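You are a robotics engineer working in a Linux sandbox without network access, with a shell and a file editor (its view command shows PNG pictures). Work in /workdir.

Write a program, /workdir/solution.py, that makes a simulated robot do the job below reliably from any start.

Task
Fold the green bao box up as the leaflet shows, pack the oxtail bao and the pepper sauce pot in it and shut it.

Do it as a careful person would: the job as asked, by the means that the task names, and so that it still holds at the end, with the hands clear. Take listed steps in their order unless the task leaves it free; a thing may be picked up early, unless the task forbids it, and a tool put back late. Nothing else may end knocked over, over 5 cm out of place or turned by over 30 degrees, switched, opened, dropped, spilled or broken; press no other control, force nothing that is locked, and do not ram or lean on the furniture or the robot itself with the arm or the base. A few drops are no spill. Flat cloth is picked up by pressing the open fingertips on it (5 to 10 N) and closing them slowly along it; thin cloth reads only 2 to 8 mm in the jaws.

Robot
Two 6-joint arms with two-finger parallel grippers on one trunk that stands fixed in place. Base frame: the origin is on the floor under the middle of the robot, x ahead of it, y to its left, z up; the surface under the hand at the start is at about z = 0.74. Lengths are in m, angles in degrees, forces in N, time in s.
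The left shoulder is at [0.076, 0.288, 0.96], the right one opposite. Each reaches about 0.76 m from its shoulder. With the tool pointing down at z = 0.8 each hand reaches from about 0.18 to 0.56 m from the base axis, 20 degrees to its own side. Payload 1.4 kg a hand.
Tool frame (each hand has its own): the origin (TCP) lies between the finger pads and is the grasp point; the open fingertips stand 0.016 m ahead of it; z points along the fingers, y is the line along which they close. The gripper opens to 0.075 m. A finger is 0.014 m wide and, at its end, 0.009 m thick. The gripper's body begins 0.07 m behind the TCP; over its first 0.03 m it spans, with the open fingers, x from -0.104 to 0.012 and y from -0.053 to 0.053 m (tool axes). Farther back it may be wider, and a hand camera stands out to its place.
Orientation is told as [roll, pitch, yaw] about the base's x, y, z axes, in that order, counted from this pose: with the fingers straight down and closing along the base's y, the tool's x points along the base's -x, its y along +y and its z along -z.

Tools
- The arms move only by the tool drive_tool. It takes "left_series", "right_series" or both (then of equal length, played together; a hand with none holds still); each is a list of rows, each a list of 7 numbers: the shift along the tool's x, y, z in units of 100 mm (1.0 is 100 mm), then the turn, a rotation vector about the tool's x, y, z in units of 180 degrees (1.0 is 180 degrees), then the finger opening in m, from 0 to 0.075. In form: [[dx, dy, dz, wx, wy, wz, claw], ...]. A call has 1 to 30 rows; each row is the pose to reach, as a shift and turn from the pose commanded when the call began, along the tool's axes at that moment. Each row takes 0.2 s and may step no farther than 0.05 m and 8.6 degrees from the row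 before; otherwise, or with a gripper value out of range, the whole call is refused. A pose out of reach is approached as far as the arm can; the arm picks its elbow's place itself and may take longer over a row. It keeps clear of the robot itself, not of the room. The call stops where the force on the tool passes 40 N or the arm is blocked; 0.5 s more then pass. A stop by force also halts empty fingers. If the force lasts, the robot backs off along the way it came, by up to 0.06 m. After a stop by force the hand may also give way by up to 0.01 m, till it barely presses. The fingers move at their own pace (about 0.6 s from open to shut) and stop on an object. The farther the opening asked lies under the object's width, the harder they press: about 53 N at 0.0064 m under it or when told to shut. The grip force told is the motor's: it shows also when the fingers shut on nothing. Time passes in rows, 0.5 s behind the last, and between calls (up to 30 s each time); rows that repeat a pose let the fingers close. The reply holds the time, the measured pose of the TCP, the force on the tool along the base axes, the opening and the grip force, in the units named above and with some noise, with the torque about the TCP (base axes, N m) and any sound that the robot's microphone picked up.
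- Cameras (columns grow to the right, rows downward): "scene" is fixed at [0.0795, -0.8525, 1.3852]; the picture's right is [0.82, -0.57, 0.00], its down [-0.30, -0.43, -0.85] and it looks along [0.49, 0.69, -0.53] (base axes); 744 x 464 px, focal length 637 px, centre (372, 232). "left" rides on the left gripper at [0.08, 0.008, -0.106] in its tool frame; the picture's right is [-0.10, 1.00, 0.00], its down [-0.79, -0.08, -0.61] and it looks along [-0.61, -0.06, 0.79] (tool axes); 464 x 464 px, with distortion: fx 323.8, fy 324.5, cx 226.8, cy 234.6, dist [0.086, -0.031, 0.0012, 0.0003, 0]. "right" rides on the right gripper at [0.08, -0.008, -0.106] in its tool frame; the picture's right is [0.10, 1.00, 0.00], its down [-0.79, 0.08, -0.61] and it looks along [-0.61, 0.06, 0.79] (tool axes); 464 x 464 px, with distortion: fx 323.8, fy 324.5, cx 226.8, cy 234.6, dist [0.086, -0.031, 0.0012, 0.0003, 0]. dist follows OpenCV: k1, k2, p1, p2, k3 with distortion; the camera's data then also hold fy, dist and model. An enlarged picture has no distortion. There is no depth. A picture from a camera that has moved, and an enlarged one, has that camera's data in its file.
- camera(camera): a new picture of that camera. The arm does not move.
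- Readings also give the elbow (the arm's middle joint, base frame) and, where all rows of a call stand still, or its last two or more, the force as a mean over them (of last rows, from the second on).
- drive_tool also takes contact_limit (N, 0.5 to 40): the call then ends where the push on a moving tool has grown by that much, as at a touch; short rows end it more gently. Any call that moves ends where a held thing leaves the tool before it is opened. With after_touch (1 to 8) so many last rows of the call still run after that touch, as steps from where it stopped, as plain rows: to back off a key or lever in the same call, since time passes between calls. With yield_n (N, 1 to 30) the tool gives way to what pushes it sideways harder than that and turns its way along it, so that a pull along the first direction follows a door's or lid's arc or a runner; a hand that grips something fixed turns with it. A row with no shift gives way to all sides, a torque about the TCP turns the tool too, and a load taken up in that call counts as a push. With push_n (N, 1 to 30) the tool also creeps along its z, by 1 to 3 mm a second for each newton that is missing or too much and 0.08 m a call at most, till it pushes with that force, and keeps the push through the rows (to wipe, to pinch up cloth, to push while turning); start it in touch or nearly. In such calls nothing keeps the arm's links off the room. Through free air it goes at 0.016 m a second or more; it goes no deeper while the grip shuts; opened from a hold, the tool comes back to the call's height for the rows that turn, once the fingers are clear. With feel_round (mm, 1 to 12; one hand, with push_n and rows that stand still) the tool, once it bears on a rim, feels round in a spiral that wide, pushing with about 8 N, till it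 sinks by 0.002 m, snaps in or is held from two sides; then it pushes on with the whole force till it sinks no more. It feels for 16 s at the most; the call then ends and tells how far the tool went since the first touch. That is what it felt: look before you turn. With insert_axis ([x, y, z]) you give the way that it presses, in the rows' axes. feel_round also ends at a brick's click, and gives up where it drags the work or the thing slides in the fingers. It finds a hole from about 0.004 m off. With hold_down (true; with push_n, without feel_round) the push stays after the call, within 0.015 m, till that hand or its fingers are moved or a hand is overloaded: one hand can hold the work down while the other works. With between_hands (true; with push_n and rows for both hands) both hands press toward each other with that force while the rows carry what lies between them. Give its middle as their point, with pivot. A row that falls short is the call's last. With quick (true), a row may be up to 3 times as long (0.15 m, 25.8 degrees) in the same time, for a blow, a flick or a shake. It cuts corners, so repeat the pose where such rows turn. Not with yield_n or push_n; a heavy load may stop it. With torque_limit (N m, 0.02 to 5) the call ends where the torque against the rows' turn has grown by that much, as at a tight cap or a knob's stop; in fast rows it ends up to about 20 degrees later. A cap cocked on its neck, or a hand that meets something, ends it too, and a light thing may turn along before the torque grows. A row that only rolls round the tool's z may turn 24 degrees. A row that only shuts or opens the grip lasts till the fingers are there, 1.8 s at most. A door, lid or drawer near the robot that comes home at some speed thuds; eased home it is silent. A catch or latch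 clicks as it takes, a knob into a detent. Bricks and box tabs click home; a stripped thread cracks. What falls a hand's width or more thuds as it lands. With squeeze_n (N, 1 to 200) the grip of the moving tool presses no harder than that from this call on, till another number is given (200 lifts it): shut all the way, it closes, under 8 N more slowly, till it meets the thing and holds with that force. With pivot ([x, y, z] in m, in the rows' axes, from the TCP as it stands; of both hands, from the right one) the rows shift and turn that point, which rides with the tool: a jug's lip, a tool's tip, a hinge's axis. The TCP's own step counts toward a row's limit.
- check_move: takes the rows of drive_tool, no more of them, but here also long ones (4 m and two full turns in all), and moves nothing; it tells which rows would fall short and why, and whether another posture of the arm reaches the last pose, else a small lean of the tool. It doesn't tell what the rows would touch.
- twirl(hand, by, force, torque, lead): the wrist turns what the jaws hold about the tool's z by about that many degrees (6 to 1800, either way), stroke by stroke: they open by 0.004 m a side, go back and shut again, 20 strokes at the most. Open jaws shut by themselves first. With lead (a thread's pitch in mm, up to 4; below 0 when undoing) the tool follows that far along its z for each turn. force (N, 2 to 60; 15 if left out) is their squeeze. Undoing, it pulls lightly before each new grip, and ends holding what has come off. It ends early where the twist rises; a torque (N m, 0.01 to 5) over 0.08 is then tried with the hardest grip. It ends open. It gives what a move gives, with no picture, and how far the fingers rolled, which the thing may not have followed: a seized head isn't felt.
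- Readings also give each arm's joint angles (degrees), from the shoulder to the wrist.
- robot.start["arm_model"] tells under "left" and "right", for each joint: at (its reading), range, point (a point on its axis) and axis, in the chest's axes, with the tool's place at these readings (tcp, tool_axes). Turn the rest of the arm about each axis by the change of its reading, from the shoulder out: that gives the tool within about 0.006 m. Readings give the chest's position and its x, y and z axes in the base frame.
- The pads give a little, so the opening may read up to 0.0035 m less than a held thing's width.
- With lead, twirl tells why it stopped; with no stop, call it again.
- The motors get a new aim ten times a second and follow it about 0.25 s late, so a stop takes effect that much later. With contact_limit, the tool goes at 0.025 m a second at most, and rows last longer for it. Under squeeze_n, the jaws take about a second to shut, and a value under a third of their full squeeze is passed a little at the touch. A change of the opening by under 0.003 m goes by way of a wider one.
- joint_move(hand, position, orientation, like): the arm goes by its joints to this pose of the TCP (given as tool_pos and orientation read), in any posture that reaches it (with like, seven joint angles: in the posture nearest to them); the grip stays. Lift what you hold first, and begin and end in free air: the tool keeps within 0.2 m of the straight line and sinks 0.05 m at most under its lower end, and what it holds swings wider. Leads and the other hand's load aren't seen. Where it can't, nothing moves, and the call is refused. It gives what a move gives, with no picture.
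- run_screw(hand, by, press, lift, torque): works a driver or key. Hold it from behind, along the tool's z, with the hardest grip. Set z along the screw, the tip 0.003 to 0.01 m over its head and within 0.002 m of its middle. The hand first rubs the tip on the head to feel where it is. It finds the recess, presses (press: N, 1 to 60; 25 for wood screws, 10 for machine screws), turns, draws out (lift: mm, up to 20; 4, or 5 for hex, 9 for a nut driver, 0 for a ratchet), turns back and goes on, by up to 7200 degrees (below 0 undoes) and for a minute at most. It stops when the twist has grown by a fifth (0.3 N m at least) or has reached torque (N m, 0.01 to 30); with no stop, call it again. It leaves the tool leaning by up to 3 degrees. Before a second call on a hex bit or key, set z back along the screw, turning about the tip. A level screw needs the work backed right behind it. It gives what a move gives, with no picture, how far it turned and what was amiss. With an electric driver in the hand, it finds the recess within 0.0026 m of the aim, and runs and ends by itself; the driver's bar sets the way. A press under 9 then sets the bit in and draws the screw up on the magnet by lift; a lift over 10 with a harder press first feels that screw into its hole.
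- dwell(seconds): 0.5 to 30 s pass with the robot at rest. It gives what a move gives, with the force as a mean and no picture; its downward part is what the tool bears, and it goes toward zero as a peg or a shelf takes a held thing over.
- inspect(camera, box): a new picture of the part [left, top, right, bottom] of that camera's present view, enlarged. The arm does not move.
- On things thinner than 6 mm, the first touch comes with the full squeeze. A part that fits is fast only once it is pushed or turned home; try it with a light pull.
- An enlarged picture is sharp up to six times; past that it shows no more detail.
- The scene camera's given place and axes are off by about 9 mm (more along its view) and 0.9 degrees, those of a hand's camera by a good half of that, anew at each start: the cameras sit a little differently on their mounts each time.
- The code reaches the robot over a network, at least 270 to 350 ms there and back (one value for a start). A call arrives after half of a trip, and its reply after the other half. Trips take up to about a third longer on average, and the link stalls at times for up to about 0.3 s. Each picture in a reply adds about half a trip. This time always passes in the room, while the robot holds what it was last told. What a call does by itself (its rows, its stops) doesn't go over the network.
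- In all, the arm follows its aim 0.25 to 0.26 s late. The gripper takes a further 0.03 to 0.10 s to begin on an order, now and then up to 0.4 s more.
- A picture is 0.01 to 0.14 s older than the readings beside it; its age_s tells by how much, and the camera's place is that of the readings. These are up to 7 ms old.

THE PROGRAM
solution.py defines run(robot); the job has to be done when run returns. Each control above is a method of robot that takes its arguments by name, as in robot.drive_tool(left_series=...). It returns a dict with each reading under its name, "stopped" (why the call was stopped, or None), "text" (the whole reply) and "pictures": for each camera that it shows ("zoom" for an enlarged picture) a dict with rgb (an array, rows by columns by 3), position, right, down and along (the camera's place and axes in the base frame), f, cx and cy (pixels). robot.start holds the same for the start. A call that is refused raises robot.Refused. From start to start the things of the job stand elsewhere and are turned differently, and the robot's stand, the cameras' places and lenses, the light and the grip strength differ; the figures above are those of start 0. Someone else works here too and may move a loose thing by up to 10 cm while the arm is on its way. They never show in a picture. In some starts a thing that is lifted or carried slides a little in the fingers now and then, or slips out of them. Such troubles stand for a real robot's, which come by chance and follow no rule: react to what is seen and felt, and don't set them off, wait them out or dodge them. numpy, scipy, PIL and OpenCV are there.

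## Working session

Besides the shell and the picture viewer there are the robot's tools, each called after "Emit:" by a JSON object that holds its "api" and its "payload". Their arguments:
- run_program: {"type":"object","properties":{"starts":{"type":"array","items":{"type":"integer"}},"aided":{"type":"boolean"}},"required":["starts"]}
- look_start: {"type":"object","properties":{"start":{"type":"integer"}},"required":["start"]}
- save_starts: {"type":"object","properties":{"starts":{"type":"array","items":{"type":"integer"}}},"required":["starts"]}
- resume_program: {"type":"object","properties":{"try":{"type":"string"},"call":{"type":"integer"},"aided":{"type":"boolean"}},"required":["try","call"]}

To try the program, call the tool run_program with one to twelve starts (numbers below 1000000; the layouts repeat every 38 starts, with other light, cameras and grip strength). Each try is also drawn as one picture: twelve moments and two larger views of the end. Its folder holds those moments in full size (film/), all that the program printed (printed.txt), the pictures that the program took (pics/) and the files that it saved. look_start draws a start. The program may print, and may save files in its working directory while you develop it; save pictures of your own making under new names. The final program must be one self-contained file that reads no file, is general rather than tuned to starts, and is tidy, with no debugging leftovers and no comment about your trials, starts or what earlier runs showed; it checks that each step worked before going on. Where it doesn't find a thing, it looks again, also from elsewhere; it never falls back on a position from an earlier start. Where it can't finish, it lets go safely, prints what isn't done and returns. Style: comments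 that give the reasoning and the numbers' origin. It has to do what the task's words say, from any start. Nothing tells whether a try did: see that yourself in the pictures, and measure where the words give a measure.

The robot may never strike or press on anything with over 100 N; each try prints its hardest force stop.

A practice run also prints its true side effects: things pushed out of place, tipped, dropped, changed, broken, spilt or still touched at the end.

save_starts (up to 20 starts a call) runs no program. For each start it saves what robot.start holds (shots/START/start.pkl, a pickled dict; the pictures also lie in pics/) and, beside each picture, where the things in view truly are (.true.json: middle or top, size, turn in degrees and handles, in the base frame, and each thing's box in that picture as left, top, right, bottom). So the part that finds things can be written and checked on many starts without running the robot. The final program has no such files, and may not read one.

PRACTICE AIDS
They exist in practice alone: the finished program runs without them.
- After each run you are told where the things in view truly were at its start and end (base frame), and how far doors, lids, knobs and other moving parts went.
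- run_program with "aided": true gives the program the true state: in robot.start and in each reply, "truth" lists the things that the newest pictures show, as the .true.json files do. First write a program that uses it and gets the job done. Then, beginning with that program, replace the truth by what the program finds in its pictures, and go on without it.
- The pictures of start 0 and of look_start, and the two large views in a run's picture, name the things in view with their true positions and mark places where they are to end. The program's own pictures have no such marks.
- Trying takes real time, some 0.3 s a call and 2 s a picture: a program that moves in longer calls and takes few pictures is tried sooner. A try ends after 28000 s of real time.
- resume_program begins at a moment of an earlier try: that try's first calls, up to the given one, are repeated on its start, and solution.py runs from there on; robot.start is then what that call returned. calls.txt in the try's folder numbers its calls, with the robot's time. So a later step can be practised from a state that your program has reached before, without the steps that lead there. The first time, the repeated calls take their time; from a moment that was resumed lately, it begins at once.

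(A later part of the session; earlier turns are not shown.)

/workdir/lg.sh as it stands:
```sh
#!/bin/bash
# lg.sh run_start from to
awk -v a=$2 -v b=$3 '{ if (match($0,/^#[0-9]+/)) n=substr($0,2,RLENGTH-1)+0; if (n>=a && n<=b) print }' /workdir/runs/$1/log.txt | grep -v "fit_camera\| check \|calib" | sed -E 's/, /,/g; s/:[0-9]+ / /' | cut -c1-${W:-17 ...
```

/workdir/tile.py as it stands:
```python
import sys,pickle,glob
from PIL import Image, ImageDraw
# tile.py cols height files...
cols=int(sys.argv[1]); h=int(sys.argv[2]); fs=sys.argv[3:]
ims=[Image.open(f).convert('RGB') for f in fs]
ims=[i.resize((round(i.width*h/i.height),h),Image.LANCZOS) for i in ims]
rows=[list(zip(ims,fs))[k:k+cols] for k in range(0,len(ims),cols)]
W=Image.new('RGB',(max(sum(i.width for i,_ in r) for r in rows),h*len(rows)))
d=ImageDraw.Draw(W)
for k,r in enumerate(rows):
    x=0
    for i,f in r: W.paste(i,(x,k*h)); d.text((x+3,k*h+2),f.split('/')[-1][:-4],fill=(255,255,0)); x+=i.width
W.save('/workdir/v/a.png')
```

View /workdir/v/a.png

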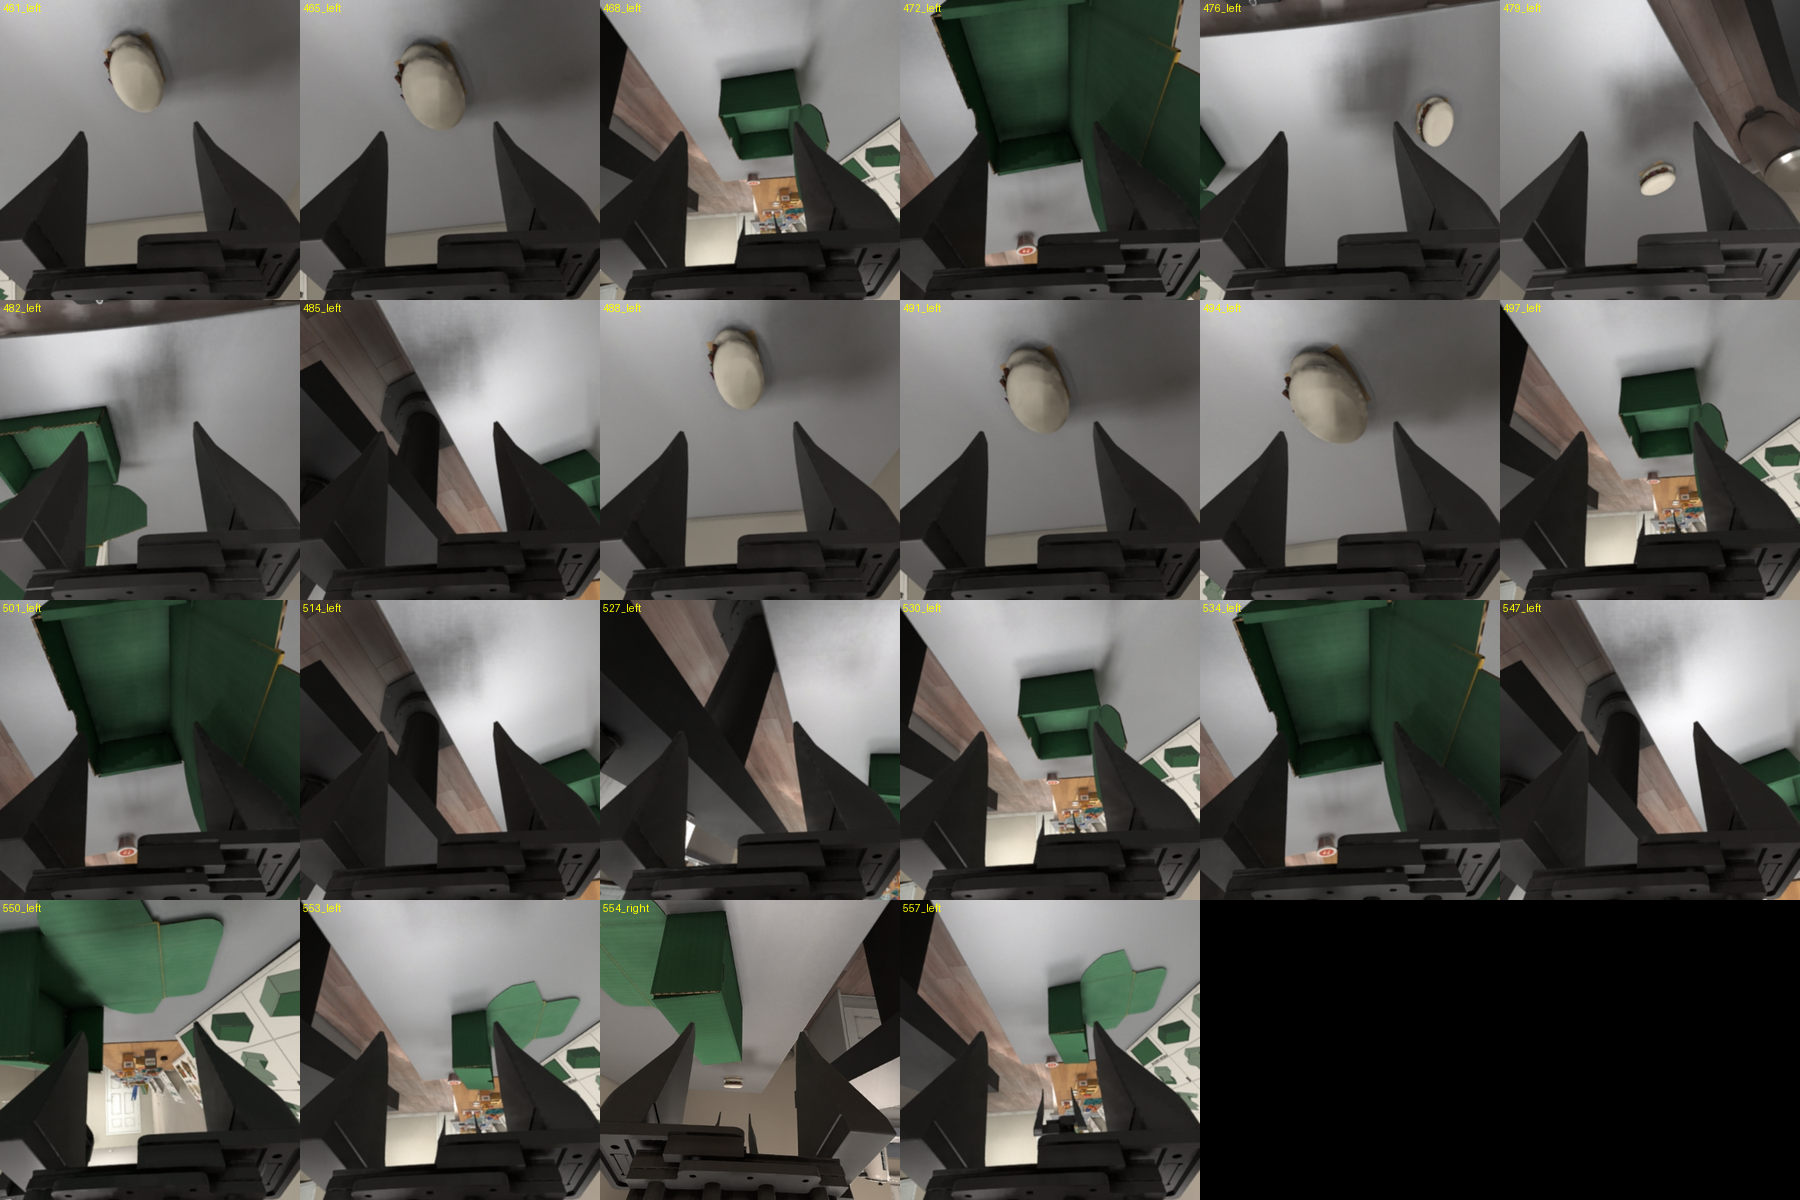

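```bash
cd /workdir; P=runs/094_start31416/pics; ls $P | grep png | tail -62 | tr '\n' ' '; echo; sed -n '300,500p' runs/094_start31416/calls.txt | awk '{printf "%s:%s:%s ", $1,$2,substr($4,1,3)}'; python3 tile.py 4 330 $(ls $P/*zoom.png | tail -16)
```

```text
285_right.png 286_zoom.png 297_right.png 298_zoom.png 306_right.png 307_zoom.png 311_left.png 312_right.png 313_zoom.png 320_left.png 321_right.png 322_zoom.png 327_left.png 328_zoom.png 339_left.png 340_zoom.png 348_left.png 349_zoom.png 353_left.png 354_right.png 355_zoom.png 360_left.png 361_zoom.png 372_left.png 373_zoom.png 382_left.png 383_zoom.png 390_left.png 391_zoom.png 410_left.png 411_right.png 412_zoom.png 422_left.png 423_right.png 424_zoom.png 429_left.png 430_zoom.png 438_left.png 439_zoom.png 458_left.png 459_right.png 460_zoom.png 469_left.png 470_right.png 471_zoom.png 477_left.png 478_zoom.png 485_left.png 486_zoom.png 505_left.png 506_right.png 507_zoom.png 516_left.png 517_right.png 518_zoom.png 524_left.png 525_zoom.png 532_left.png 533_zoom.png 552_left.png 553_right.png 554_zoom.png 
300:656.3:dri 301:659.2:dri 302:661.4:dri 303:661.6:cam 304:662.1:ins 305:667.4:dri 306:670.2:dri 307:672.5:dri 308:672.7:cam 309:673.1:cam 310:673.6:ins 311:683.0:dri 312:684.6:dri 313:686.0:dri 314:689.0:dri 315:689.3:cam 316:689.7:ins 317:695.8:dri 318:697.6:dri 319:699.4:dri 320:701.2:dri 321:702.6:dri 322:705.1:dri 323:706.9:dri 324:708.7:dri 325:712.7:dri 326:713.0:cam 327:713.4:ins 328:719.4:dri 329:721.0:dri 330:723.5:dri 331:728.9:dri 332:730.7:dri 333:732.7:dri 334:736.7:dri 335:737.0:cam 336:737.4:ins 337:743.6:dri 338:746.2:dri 339:747.4:dri 340:749.0:dri 341:751.0:dri 342:755.4:dri 343:755.6:cam 344:756.1:ins 345:761.9:dri 346:767.0:dri 347:768.0:dri 348:769.4:dri 349:771.2:dri 350:775.2:dri 351:779.5:dri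 352:781.7:dri 353:783.5:dri 354:785.3:dri 355:787.2:dri 356:789.0:dri 357:793.9:dri 358:795.9:dri 359:799.9:dri 360:803.5:dri 361:807.5:dri 362:807.8:cam 363:808.2:cam 364:808.7:ins 365:815.7:dri 366:817.1:dri 367:818.7:dri 368:819.8:dri 369:821.4:dri 370:824.2:dri 371:827.0:dri 372:829.5:dri 373:829.7:cam 374:830.2:cam 375:830.6:ins 376:840.7:dri 377:842.3:dri 378:843.7:dri 379:846.7:dri 380:847.0:cam 381:847.4:ins 382:855.1:dri 383:857.7:dri 384:858.9:dri 385:860.5:dri 386:862.5:dri 387:867.3:dri 388:867.6:cam 389:868.0:ins 390:878.7:dri 391:882.6:dri 392:883.6:dri 393:885.0:dri 394:886.8:dri 395:889.6:dri 396:893.4:dri 397:895.6:dri 398:897.4:dri 399:899.2:dri 400:901.2:dri 401:903.2:dri 402:908.0:dri 403:910.0:dri 404:914.0:dri 405:917.7:dri 406:922.1:dri 407:922.3:cam 408:922.8:cam 409:923.2:ins 410:934.3:dri 411:936.0:dri 412:937.5:dri 413:938.6:dri 414:940.2:dri 415:943.0:dri 416:945.9:dri 417:948.5:dri 418:948.7:cam 419:949.2:cam 420:949.6:ins 421:959.6:dri 422:961.2:dri 423:962.6:dri 424:965.6:dri 425:965.8:cam 426:966.3:ins 427:973.8:dri 428:976.4:dri 429:977.6:dri 430:979.2:dri 431:981.0:dri 432:985.6:dri 433:985.9:cam 434:986.3:ins 435:997.9:dri 436:1001.8:dri 437:1002.8:dri 438:1004.2:dri 439:1005.8:dri 440:1008.6:dri 441:1012.4:dri 442:1014.6:dri 443:1016.4:dri 444:1018.1:dri 445:1020.1:dri 446:1021.9:dri 447:1026.8:dri 448:1028.8:dri 449:1032.8:dri 450:1036.4:dri 451:1040.5:dri 452:1040.7:cam 453:1041.2:cam 454:1041.6:ins 455:1048.5:dri 456:1050.1:dri 457:1051.7:dri 458:1052.7:dri 459:1054.1:dri 460:1056.9:dri 461:1059.7:dri 462:1062.1:dri 463:1062.4:cam 464:1062.8:cam 465:1063.2:ins 466:1070.9:dri 467:1072.5:dri 468:1073.9:dri 469:1076.9:dri 470:1077.2:cam 471:1077.6:ins 472:1084.4:dri 473:1087.0:dri 474:1088.2:dri 475:1089.8:dri 476:1091.6:dri 477:1096.4:dri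 478:1096.7:cam 479:1097.1:ins 480:1107.5:dri 481:1111.6:dri 482:1112.6:dri 483:1114.0:dri 484:1115.8:dri 485:1118.6:dri 486:1122.3:dri 487:1124.5:dri 488:1126.3:dri 489:1128.1:dri 490:1130.1:dri 491:1132.1:dri 492:1136.9:dri 493:1139.0:dri 494:1143.0:dri 495:1146.6:dri 496:1150.6:dri 497:1150.9:cam 498:1151.3:cam 499:1151.8:ins 
```

View /workdir/v/a.png

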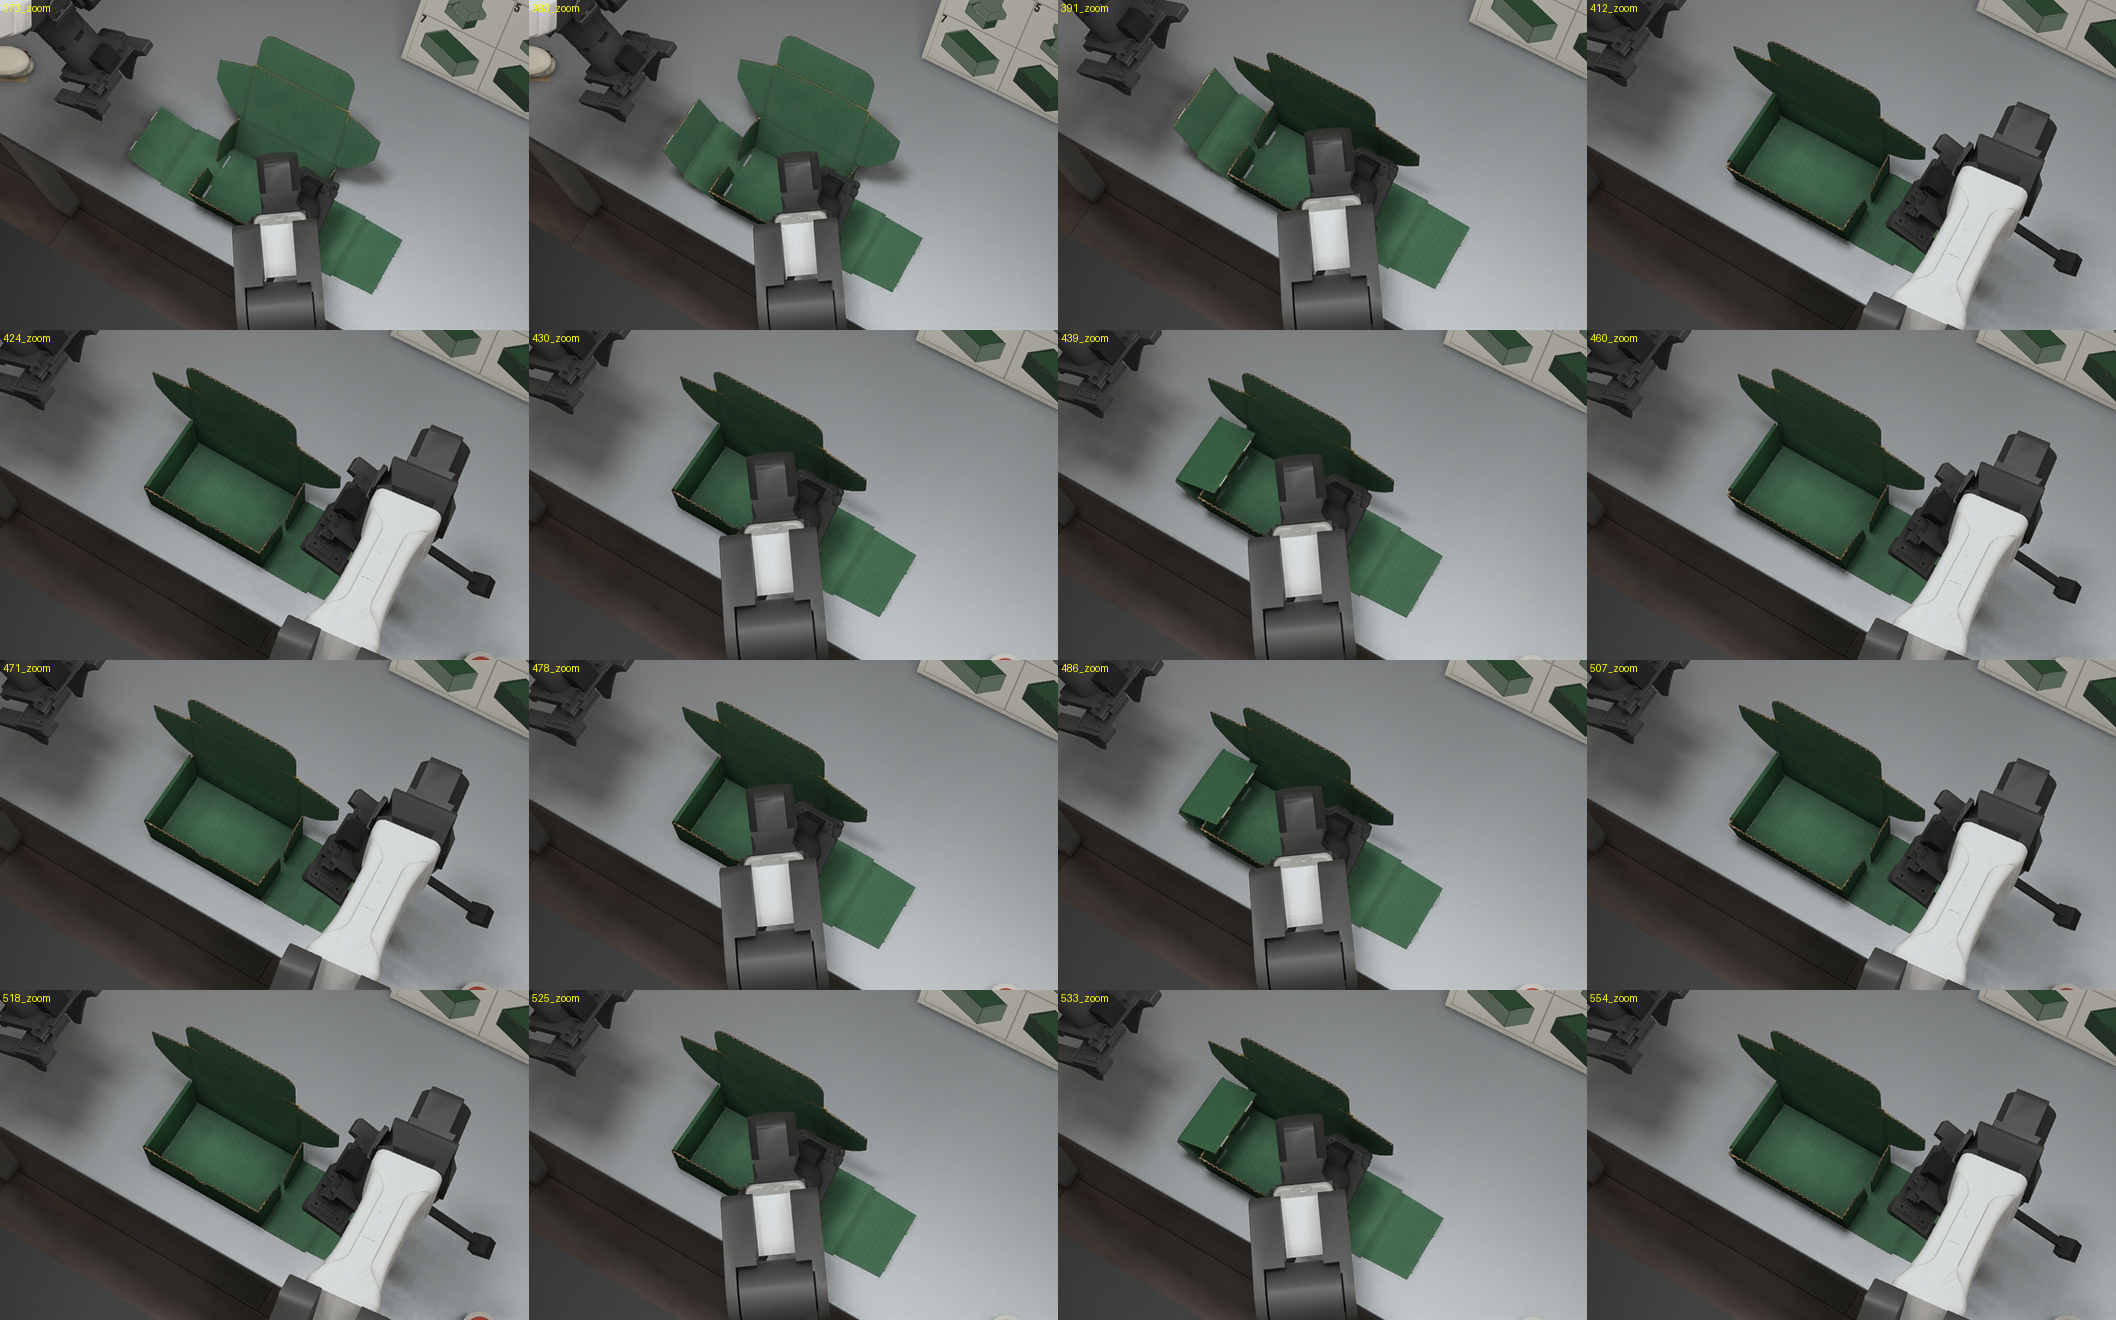

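```bash
cd /workdir; P=runs/094_start31416/pics; python3 tile.py 3 620 $P/410_left.png $P/411_right.png $P/412_zoom.png $P/390_left.png $P/552_left.png $P/553_right.png; ./lg.sh 092_start25 365 382 | cut -c1-200;  ./lg.sh 092_start64 343 356 | cut -c1-200
```

```text
#366 roll_side L [12,186,37] F [-1,0,0] w0.0 
#367 roll_side L [12,70,36] F [2,-1,-1] w42.9 lbe=89 lo=88 lt=18 li=118
#368 lock_side L [11,72,31] F [0,-1,1] w40.0 li=125
#369 lock_side L [11,78,29] F [0,1,1] w24.0 lfe=90 lo=90 li=138
#370 lock_side L [30,80,18] F [-2,-2,2] w24.0 lt=23
#371 lock_side L [30,88,16] F [-2,0,1] w6.1 lt=54 li=125
#372 lock_side L [30,90,9] F [-1,0,19] w6.1 lt=83 li=97
#373 lock_side L [29,92,8] F [-2,1,24] w6.1 lt=88 li=93
==     lock_side None {'heard': 'click,click'}
#374 lock_side L [35,84,25] F [0,0,-1] w29.8 
#375 lock_side L [-32,84,124] F [-2,3,-1] w49.6 
#376 home L [0,220,169] F [-2,0,-1] w74.8 
#377 leave_ears R [-33,-86,121] F [2,1,0] w50.2 
#378 home R [-45,-217,168] F [-1,0,0] w74.7 
==   see (414,1,5.7) lfe=90 lbe=90 lo=91 lt=87 li=93 lw=1 rfe=89 q85 | err 0.6 0.4
== fold_side right t=858 real=1415
#382 go_astride L [-4,85,83] F [0,0,0] w59.8 
#343 roll_side L [12,71,36] F [-1,2,1] w40.0 lbe=90 lo=90 lt=86 li=50
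#344 lock_side L [11,74,29] F [1,0,0] w40.0 lt=95
#345 lock_side L [10,79,28] F [1,1,2] w23.8 lfe=90 lt=102 li=55
#346 lock_side L [31,83,16] F [1,-2,0] w23.8 li=62
#347 lock_side L [31,83,16] F [0,-2,1] w20.5 lt=100 li=65
#348 lock_side L [32,89,17] F [-1,0,2] w6.0 lt=74 li=106
#349 lock_side L [27,88,4] F [0,-4,15] w6.3 lt=88 li=92
==     lock_side None {'heard': 'click,click'}
#350 lock_side L [32,90,21] F [1,-1,-1] w30.3 
#351 lock_side L [-33,89,121] F [1,-1,-1] w50.4 
#352 home L [-6,206,169] F [-1,0,0] w74.9 
#353 leave_ears R [-34,-87,122] F [0,0,-1] w50.2 
#354 home R [-32,-234,170] F [-2,0,0] w75.1 
==   see (406,16,3.3) lo=91 lt=87 li=93 rfe=90 rbe=90 ro=2 ri=-4 rw=1 q86 | err 1.6 0.2 TRUE ri:0
== fold_side right t=801 real=1339
```

View /workdir/v/a.png

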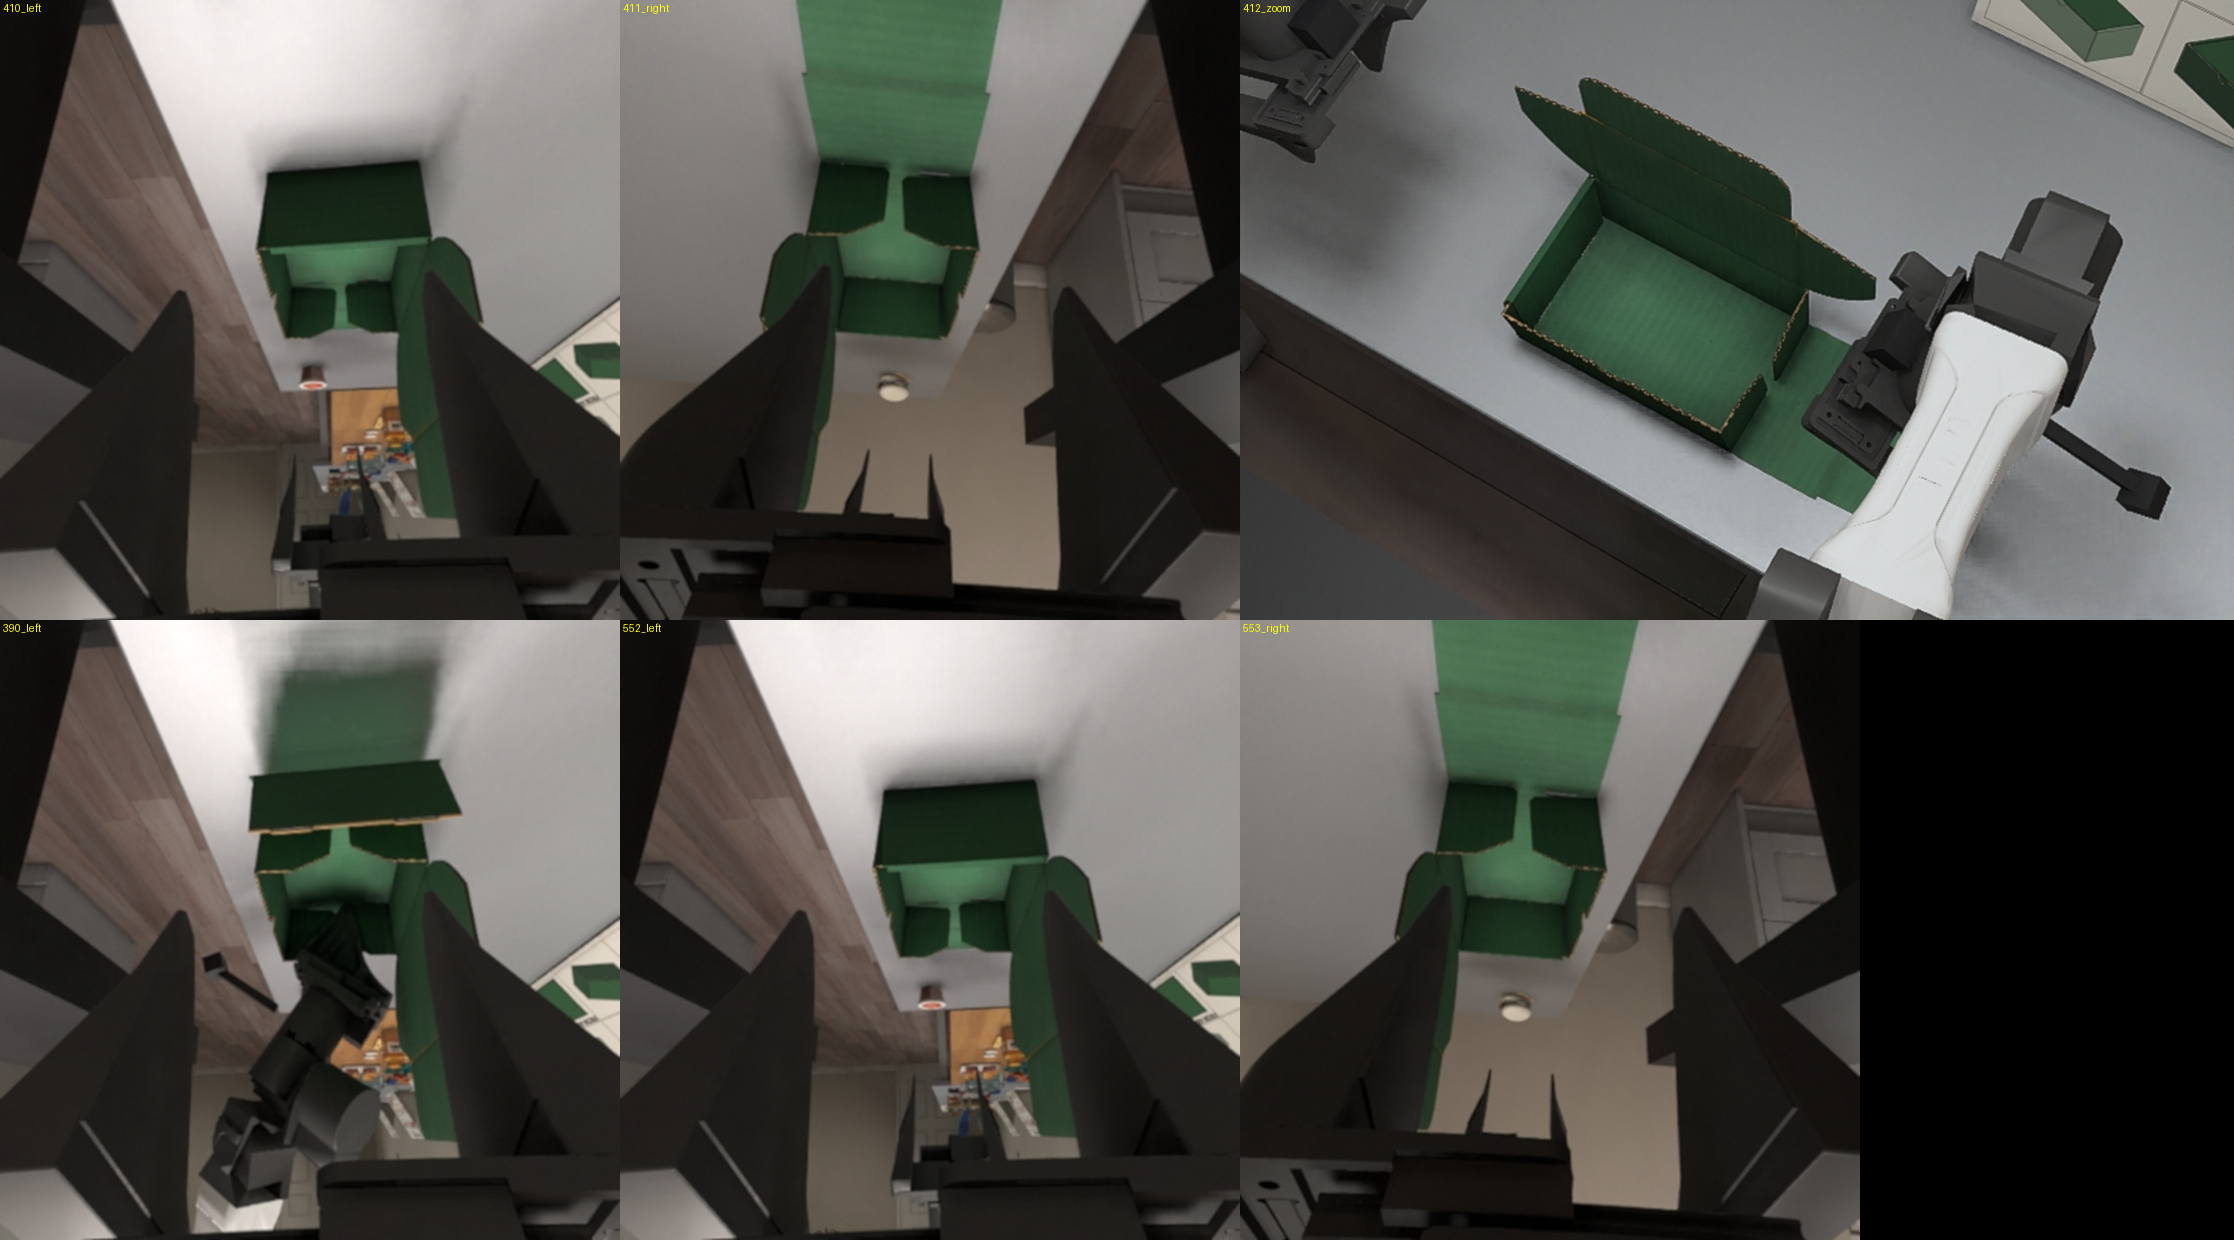

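```bash
cd /workdir; cat > t_lock.py <<'E'
import glob, re, sys
for f in sorted(glob.glob('runs/0[789]*/log.txt')):
    if f[5:8] < sys.argv[1]: continue
    st = {}; rows = []; out = []
    for l in open(f):
        if l.startswith('#'):
            before = dict(st)
            for k, v in re.findall(r'(\w+)=(-?\d+)', l): st[k] = int(v)
            m = re.match(r'#(\d+) lock_side:\d+ ([LR]) \[(.*?)\] F \[(.*?)\] w([\d.]+)', l)
            if m:
                p = [int(v) for v in m[3].split(',')]; F = [int(v) for v in m[4].split(',')]; s = m[2].lower()
                if float(m[5]) < 9 and F[2] > 8: rows.append('(x%d z%d F%d t%d f%d b%d)' % (p[0], p[2], F[2], st.get(s + 't', 0), st.get('front', 0), st.get('back', 0))); side = s
            elif rows: print(f[5:-8], side, ' '.join(rows)); rows = []
        elif 'heard' in l and rows: rows.append('CLICK' * l.count('click'))
E
python3 t_lock.py 080 | sed 's/CLICKCLICK/CC/' | cut -c1-200
```

```text
081_start1 l (x31 z10 F19 t70 f85 b92) (x30 z8 F22 t70 f85 b92) (x29 z6 F27 t73 f85 b92) (x28 z4 F20 t73 f85 b92) (x26 z2 F25 t73 f85 b92) (x25 z0 F28 t73 f85 b92)
081_start1 l (x32 z10 F18 t58 f85 b92) (x29 z7 F23 t67 f85 b92) (x29 z6 F28 t72 f85 b92) (x28 z4 F21 t72 f85 b92) (x26 z2 F26 t74 f85 b92) (x26 z0 F29 t74 f85 b92)
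081_start4 l (x29 z9 F18 t63 f85 b91) (x26 z4 F22 t88 f85 b91) (x27 z6 F26 t88 f85 b91) CC
081_start4 r (x30 z8 F19 t89 f85 b91) CC
081_start6 l (x30 z8 F19 t56 f85 b91) (x27 z3 F22 t86 f85 b91) (x27 z4 F25 t88 f85 b91) CC
081_start6 r (x29 z7 F19 t88 f85 b91) CC
081_start9 l (x30 z12 F20 t83 f85 b88) (x27 z7 F25 t90 f85 b88) CC
081_start9 r (x21 z7 F18 t89 f85 b85) CC
082_start10 l (x28 z9 F19 t60 f85 b90) (x26 z5 F26 t88 f85 b90) CC
082_start10 r (x30 z10 F22 t89 f85 b90) CC
082_start15 l (x31 z9 F20 t84 f86 b92) (x29 z7 F25 t88 f86 b92) CC
082_start15 r (x29 z10 F19 t88 f86 b88) CC
082_start18 l (x27 z8 F21 t86 f85 b92) (x23 z4 F26 t86 f85 b92) CC
082_start18 r (x30 z10 F20 t89 f85 b92) CC
082_start19 l (x27 z10 F19 t60 f85 b92) (x26 z6 F24 t88 f85 b92) CC
082_start19 r (x27 z7 F16 t89 f85 b92) CC
083_start38 l (x31 z9 F20 t83 f86 b88) (x28 z6 F25 t87 f86 b88) (x27 z4 F29 t87 f86 b88) CC
083_start38 r (x30 z9 F19 t88 f86 b88) CC
083_start41 l (x30 z10 F19 t69 f86 b91) (x28 z6 F26 t88 f86 b91) CC
083_start41 r (x29 z7 F17 t89 f86 b91) CC
083_start43 l (x32 z12 F21 t89 f85 b90) CC
083_start43 r (x29 z9 F19 t88 f85 b90) CC
083_start45 l (x31 z7 F18 t83 f85 b89) (x27 z4 F23 t88 f85 b89) CC
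083_start45 r (x30 z9 F21 t89 f85 b89) CC
083_start46 l (x33 z11 F19 t61 f86 b89) (x30 z6 F23 t88 f86 b89) CC
083_start46 r (x30 z8 F16 t89 f86 b89) CC
083_start49 l (x31 z9 F18 t83 f86 b89) (x29 z7 F23 t88 f86 b89) CC
083_start49 r (x31 z8 F19 t89 f86 b89) CC
083_start50 l (x32 z10 F18 t59 f85 b89) (x30 z6 F22 t88 f85 b89) CC
083_start50 r (x28 z7 F18 t89 f85 b89) CC
084_start39 l (x33 z11 F20 t63 f85 b90) (x32 z7 F24 t88 f85 b90) CC
084_start39 r (x31 z9 F18 t89 f85 b90) CC
084_start42 l (x27 z8 F18 t75 f86 b88) (x25 z4 F22 t88 f86 b88) (x26 z6 F25 t88 f86 b88) CC
084_start42 r (x29 z8 F19 t10 f86 b88) CC
084_start44 l (x26 z7 F18 t81 f85 b88) (x24 z4 F24 t88 f85 b88) CC
084_start44 r (x31 z9 F18 t84 f85 b88) (x29 z6 F24 t88 f85 b88) CC
084_start47 l (x27 z7 F20 t61 f85 b88) (x24 z2 F23 t88 f85 b88) CC
084_start47 r (x28 z8 F19 t88 f85 b88) CC
084_start51 l (x32 z12 F19 t63 f85 b88) (x30 z8 F25 t88 f85 b88) CC
084_start51 r (x29 z9 F19 t89 f85 b88) CC
084_start55 l (x30 z10 F20 t58 f85 b88) (x28 z6 F25 t88 f85 b88) CC
084_start55 r (x31 z9 F20 t88 f85 b88) CC
084_start78 l (x28 z10 F21 t59 f85 b89) (x25 z5 F24 t88 f85 b89) CC
084_start78 r (x29 z9 F20 t88 f85 b89) CC
084_start84 l (x31 z9 F18 t72 f85 b91) (x28 z5 F22 t88 f85 b91) (x29 z7 F26 t88 f85 b91) CC
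084_start84 r (x31 z7 F16 t88 f85 b91) CC
085_start48 l (x28 z9 F17 t61 f85 b89) (x26 z4 F23 t88 f85 b89) CC
085_start48 r (x29 z9 F21 t89 f85 b89) CC
085_start52 l (x31 z11 F22 t61 f86 b88) (x28 z6 F26 t88 f86 b88) CC
085_start52 r (x29 z7 F17 t89 f86 b88) CC
085_start53 l (x32 z9 F19 t83 f85 b89) (x30 z7 F24 t88 f85 b89) CC
085_start53 r (x31 z7 F19 t88 f85 b89) CC
085_start54 l (x32 z9 F18 t58 f85 b88) (x29 z4 F22 t88 f85 b88) CC
085_start54 r (x30 z8 F17 t88 f85 b88) CC
085_start56 l (x33 z11 F21 t70 f83 b86) (x29 z6 F26 t76 f83 b86) (x28 z5 F27 t76 f83 b86) (x28 z5 F21 t76 f83 b86) (x26 z1 F27 t79 f83 b86) (x25 z0 F28 t79 f83 b86)
085_start56 l (x32 z10 F19 t76 f83 b86) (x29 z6 F23 t78 f83 b86) (x29 z5 F27 t78 f83 b86) (x29 z4 F22 t81 f83 b86) (x25 z-1 F27 t81 f83 b86) (x25 z-1 F28 t83 f83 b86)
085_start56 l (x32 z10 F20 t80 f83 b87) (x30 z6 F26 t80 f83 b87) (x29 z4 F28 t80 f83 b87) (x28 z4 F22 t80 f83 b87) (x26 z0 F27 t82 f83 b87) (x25 z-1 F29 t82 f83 b87)
085_start57 l (x31 z10 F19 t84 f85 b88) (x30 z7 F23 t88 f85 b88) CC
085_start57 r (x25 z6 F17 t88 f85 b88) CC
085_start76 l (x30 z8 F20 t83 f85 b89) (x28 z6 F24 t88 f85 b89) CC
085_start76 r (x32 z9 F19 t88 f85 b89) CC
092_start136 l (x30 z9 F19 t84 f86 b88) (x28 z6 F25 t88 f86 b88) CC
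092_start136 r (x33 z12 F21 t89 f86 b88) CC
092_start139 l (x33 z10 F19 t83 f85 b89) (x31 z8 F25 t88 f85 b89) CC
092_start139 r (x28 z8 F19 t88 f85 b89) CC
092_start25 l (x30 z9 F19 t83 f86 b89) (x29 z8 F24 t88 f86 b89) CC
092_start25 r (x26 z8 F18 t88 f86 b89) CC
092_start253 l (x33 z11 F19 t83 f86 b89) (x31 z9 F25 t88 f86 b89) CC
092_start253 r (x28 z7 F18 t88 f86 b89) CC
092_start26 l (x29 z4 F13 t88 f85 b88) CC
092_start26 r (x32 z10 F19 t88 f85 b88) CC
092_start59 l (x30 z10 F19 t70 f85 b91) (x27 z6 F24 t87 f85 b91) (x27 z4 F29 t87 f85 b91) CC
092_start59 r (x32 z11 F20 t89 f85 b89) CC
092_start64 l (x27 z4 F15 t88 f85 b88) CC
092_start64 r (x29 z10 F18 t89 f85 b88) CC
```

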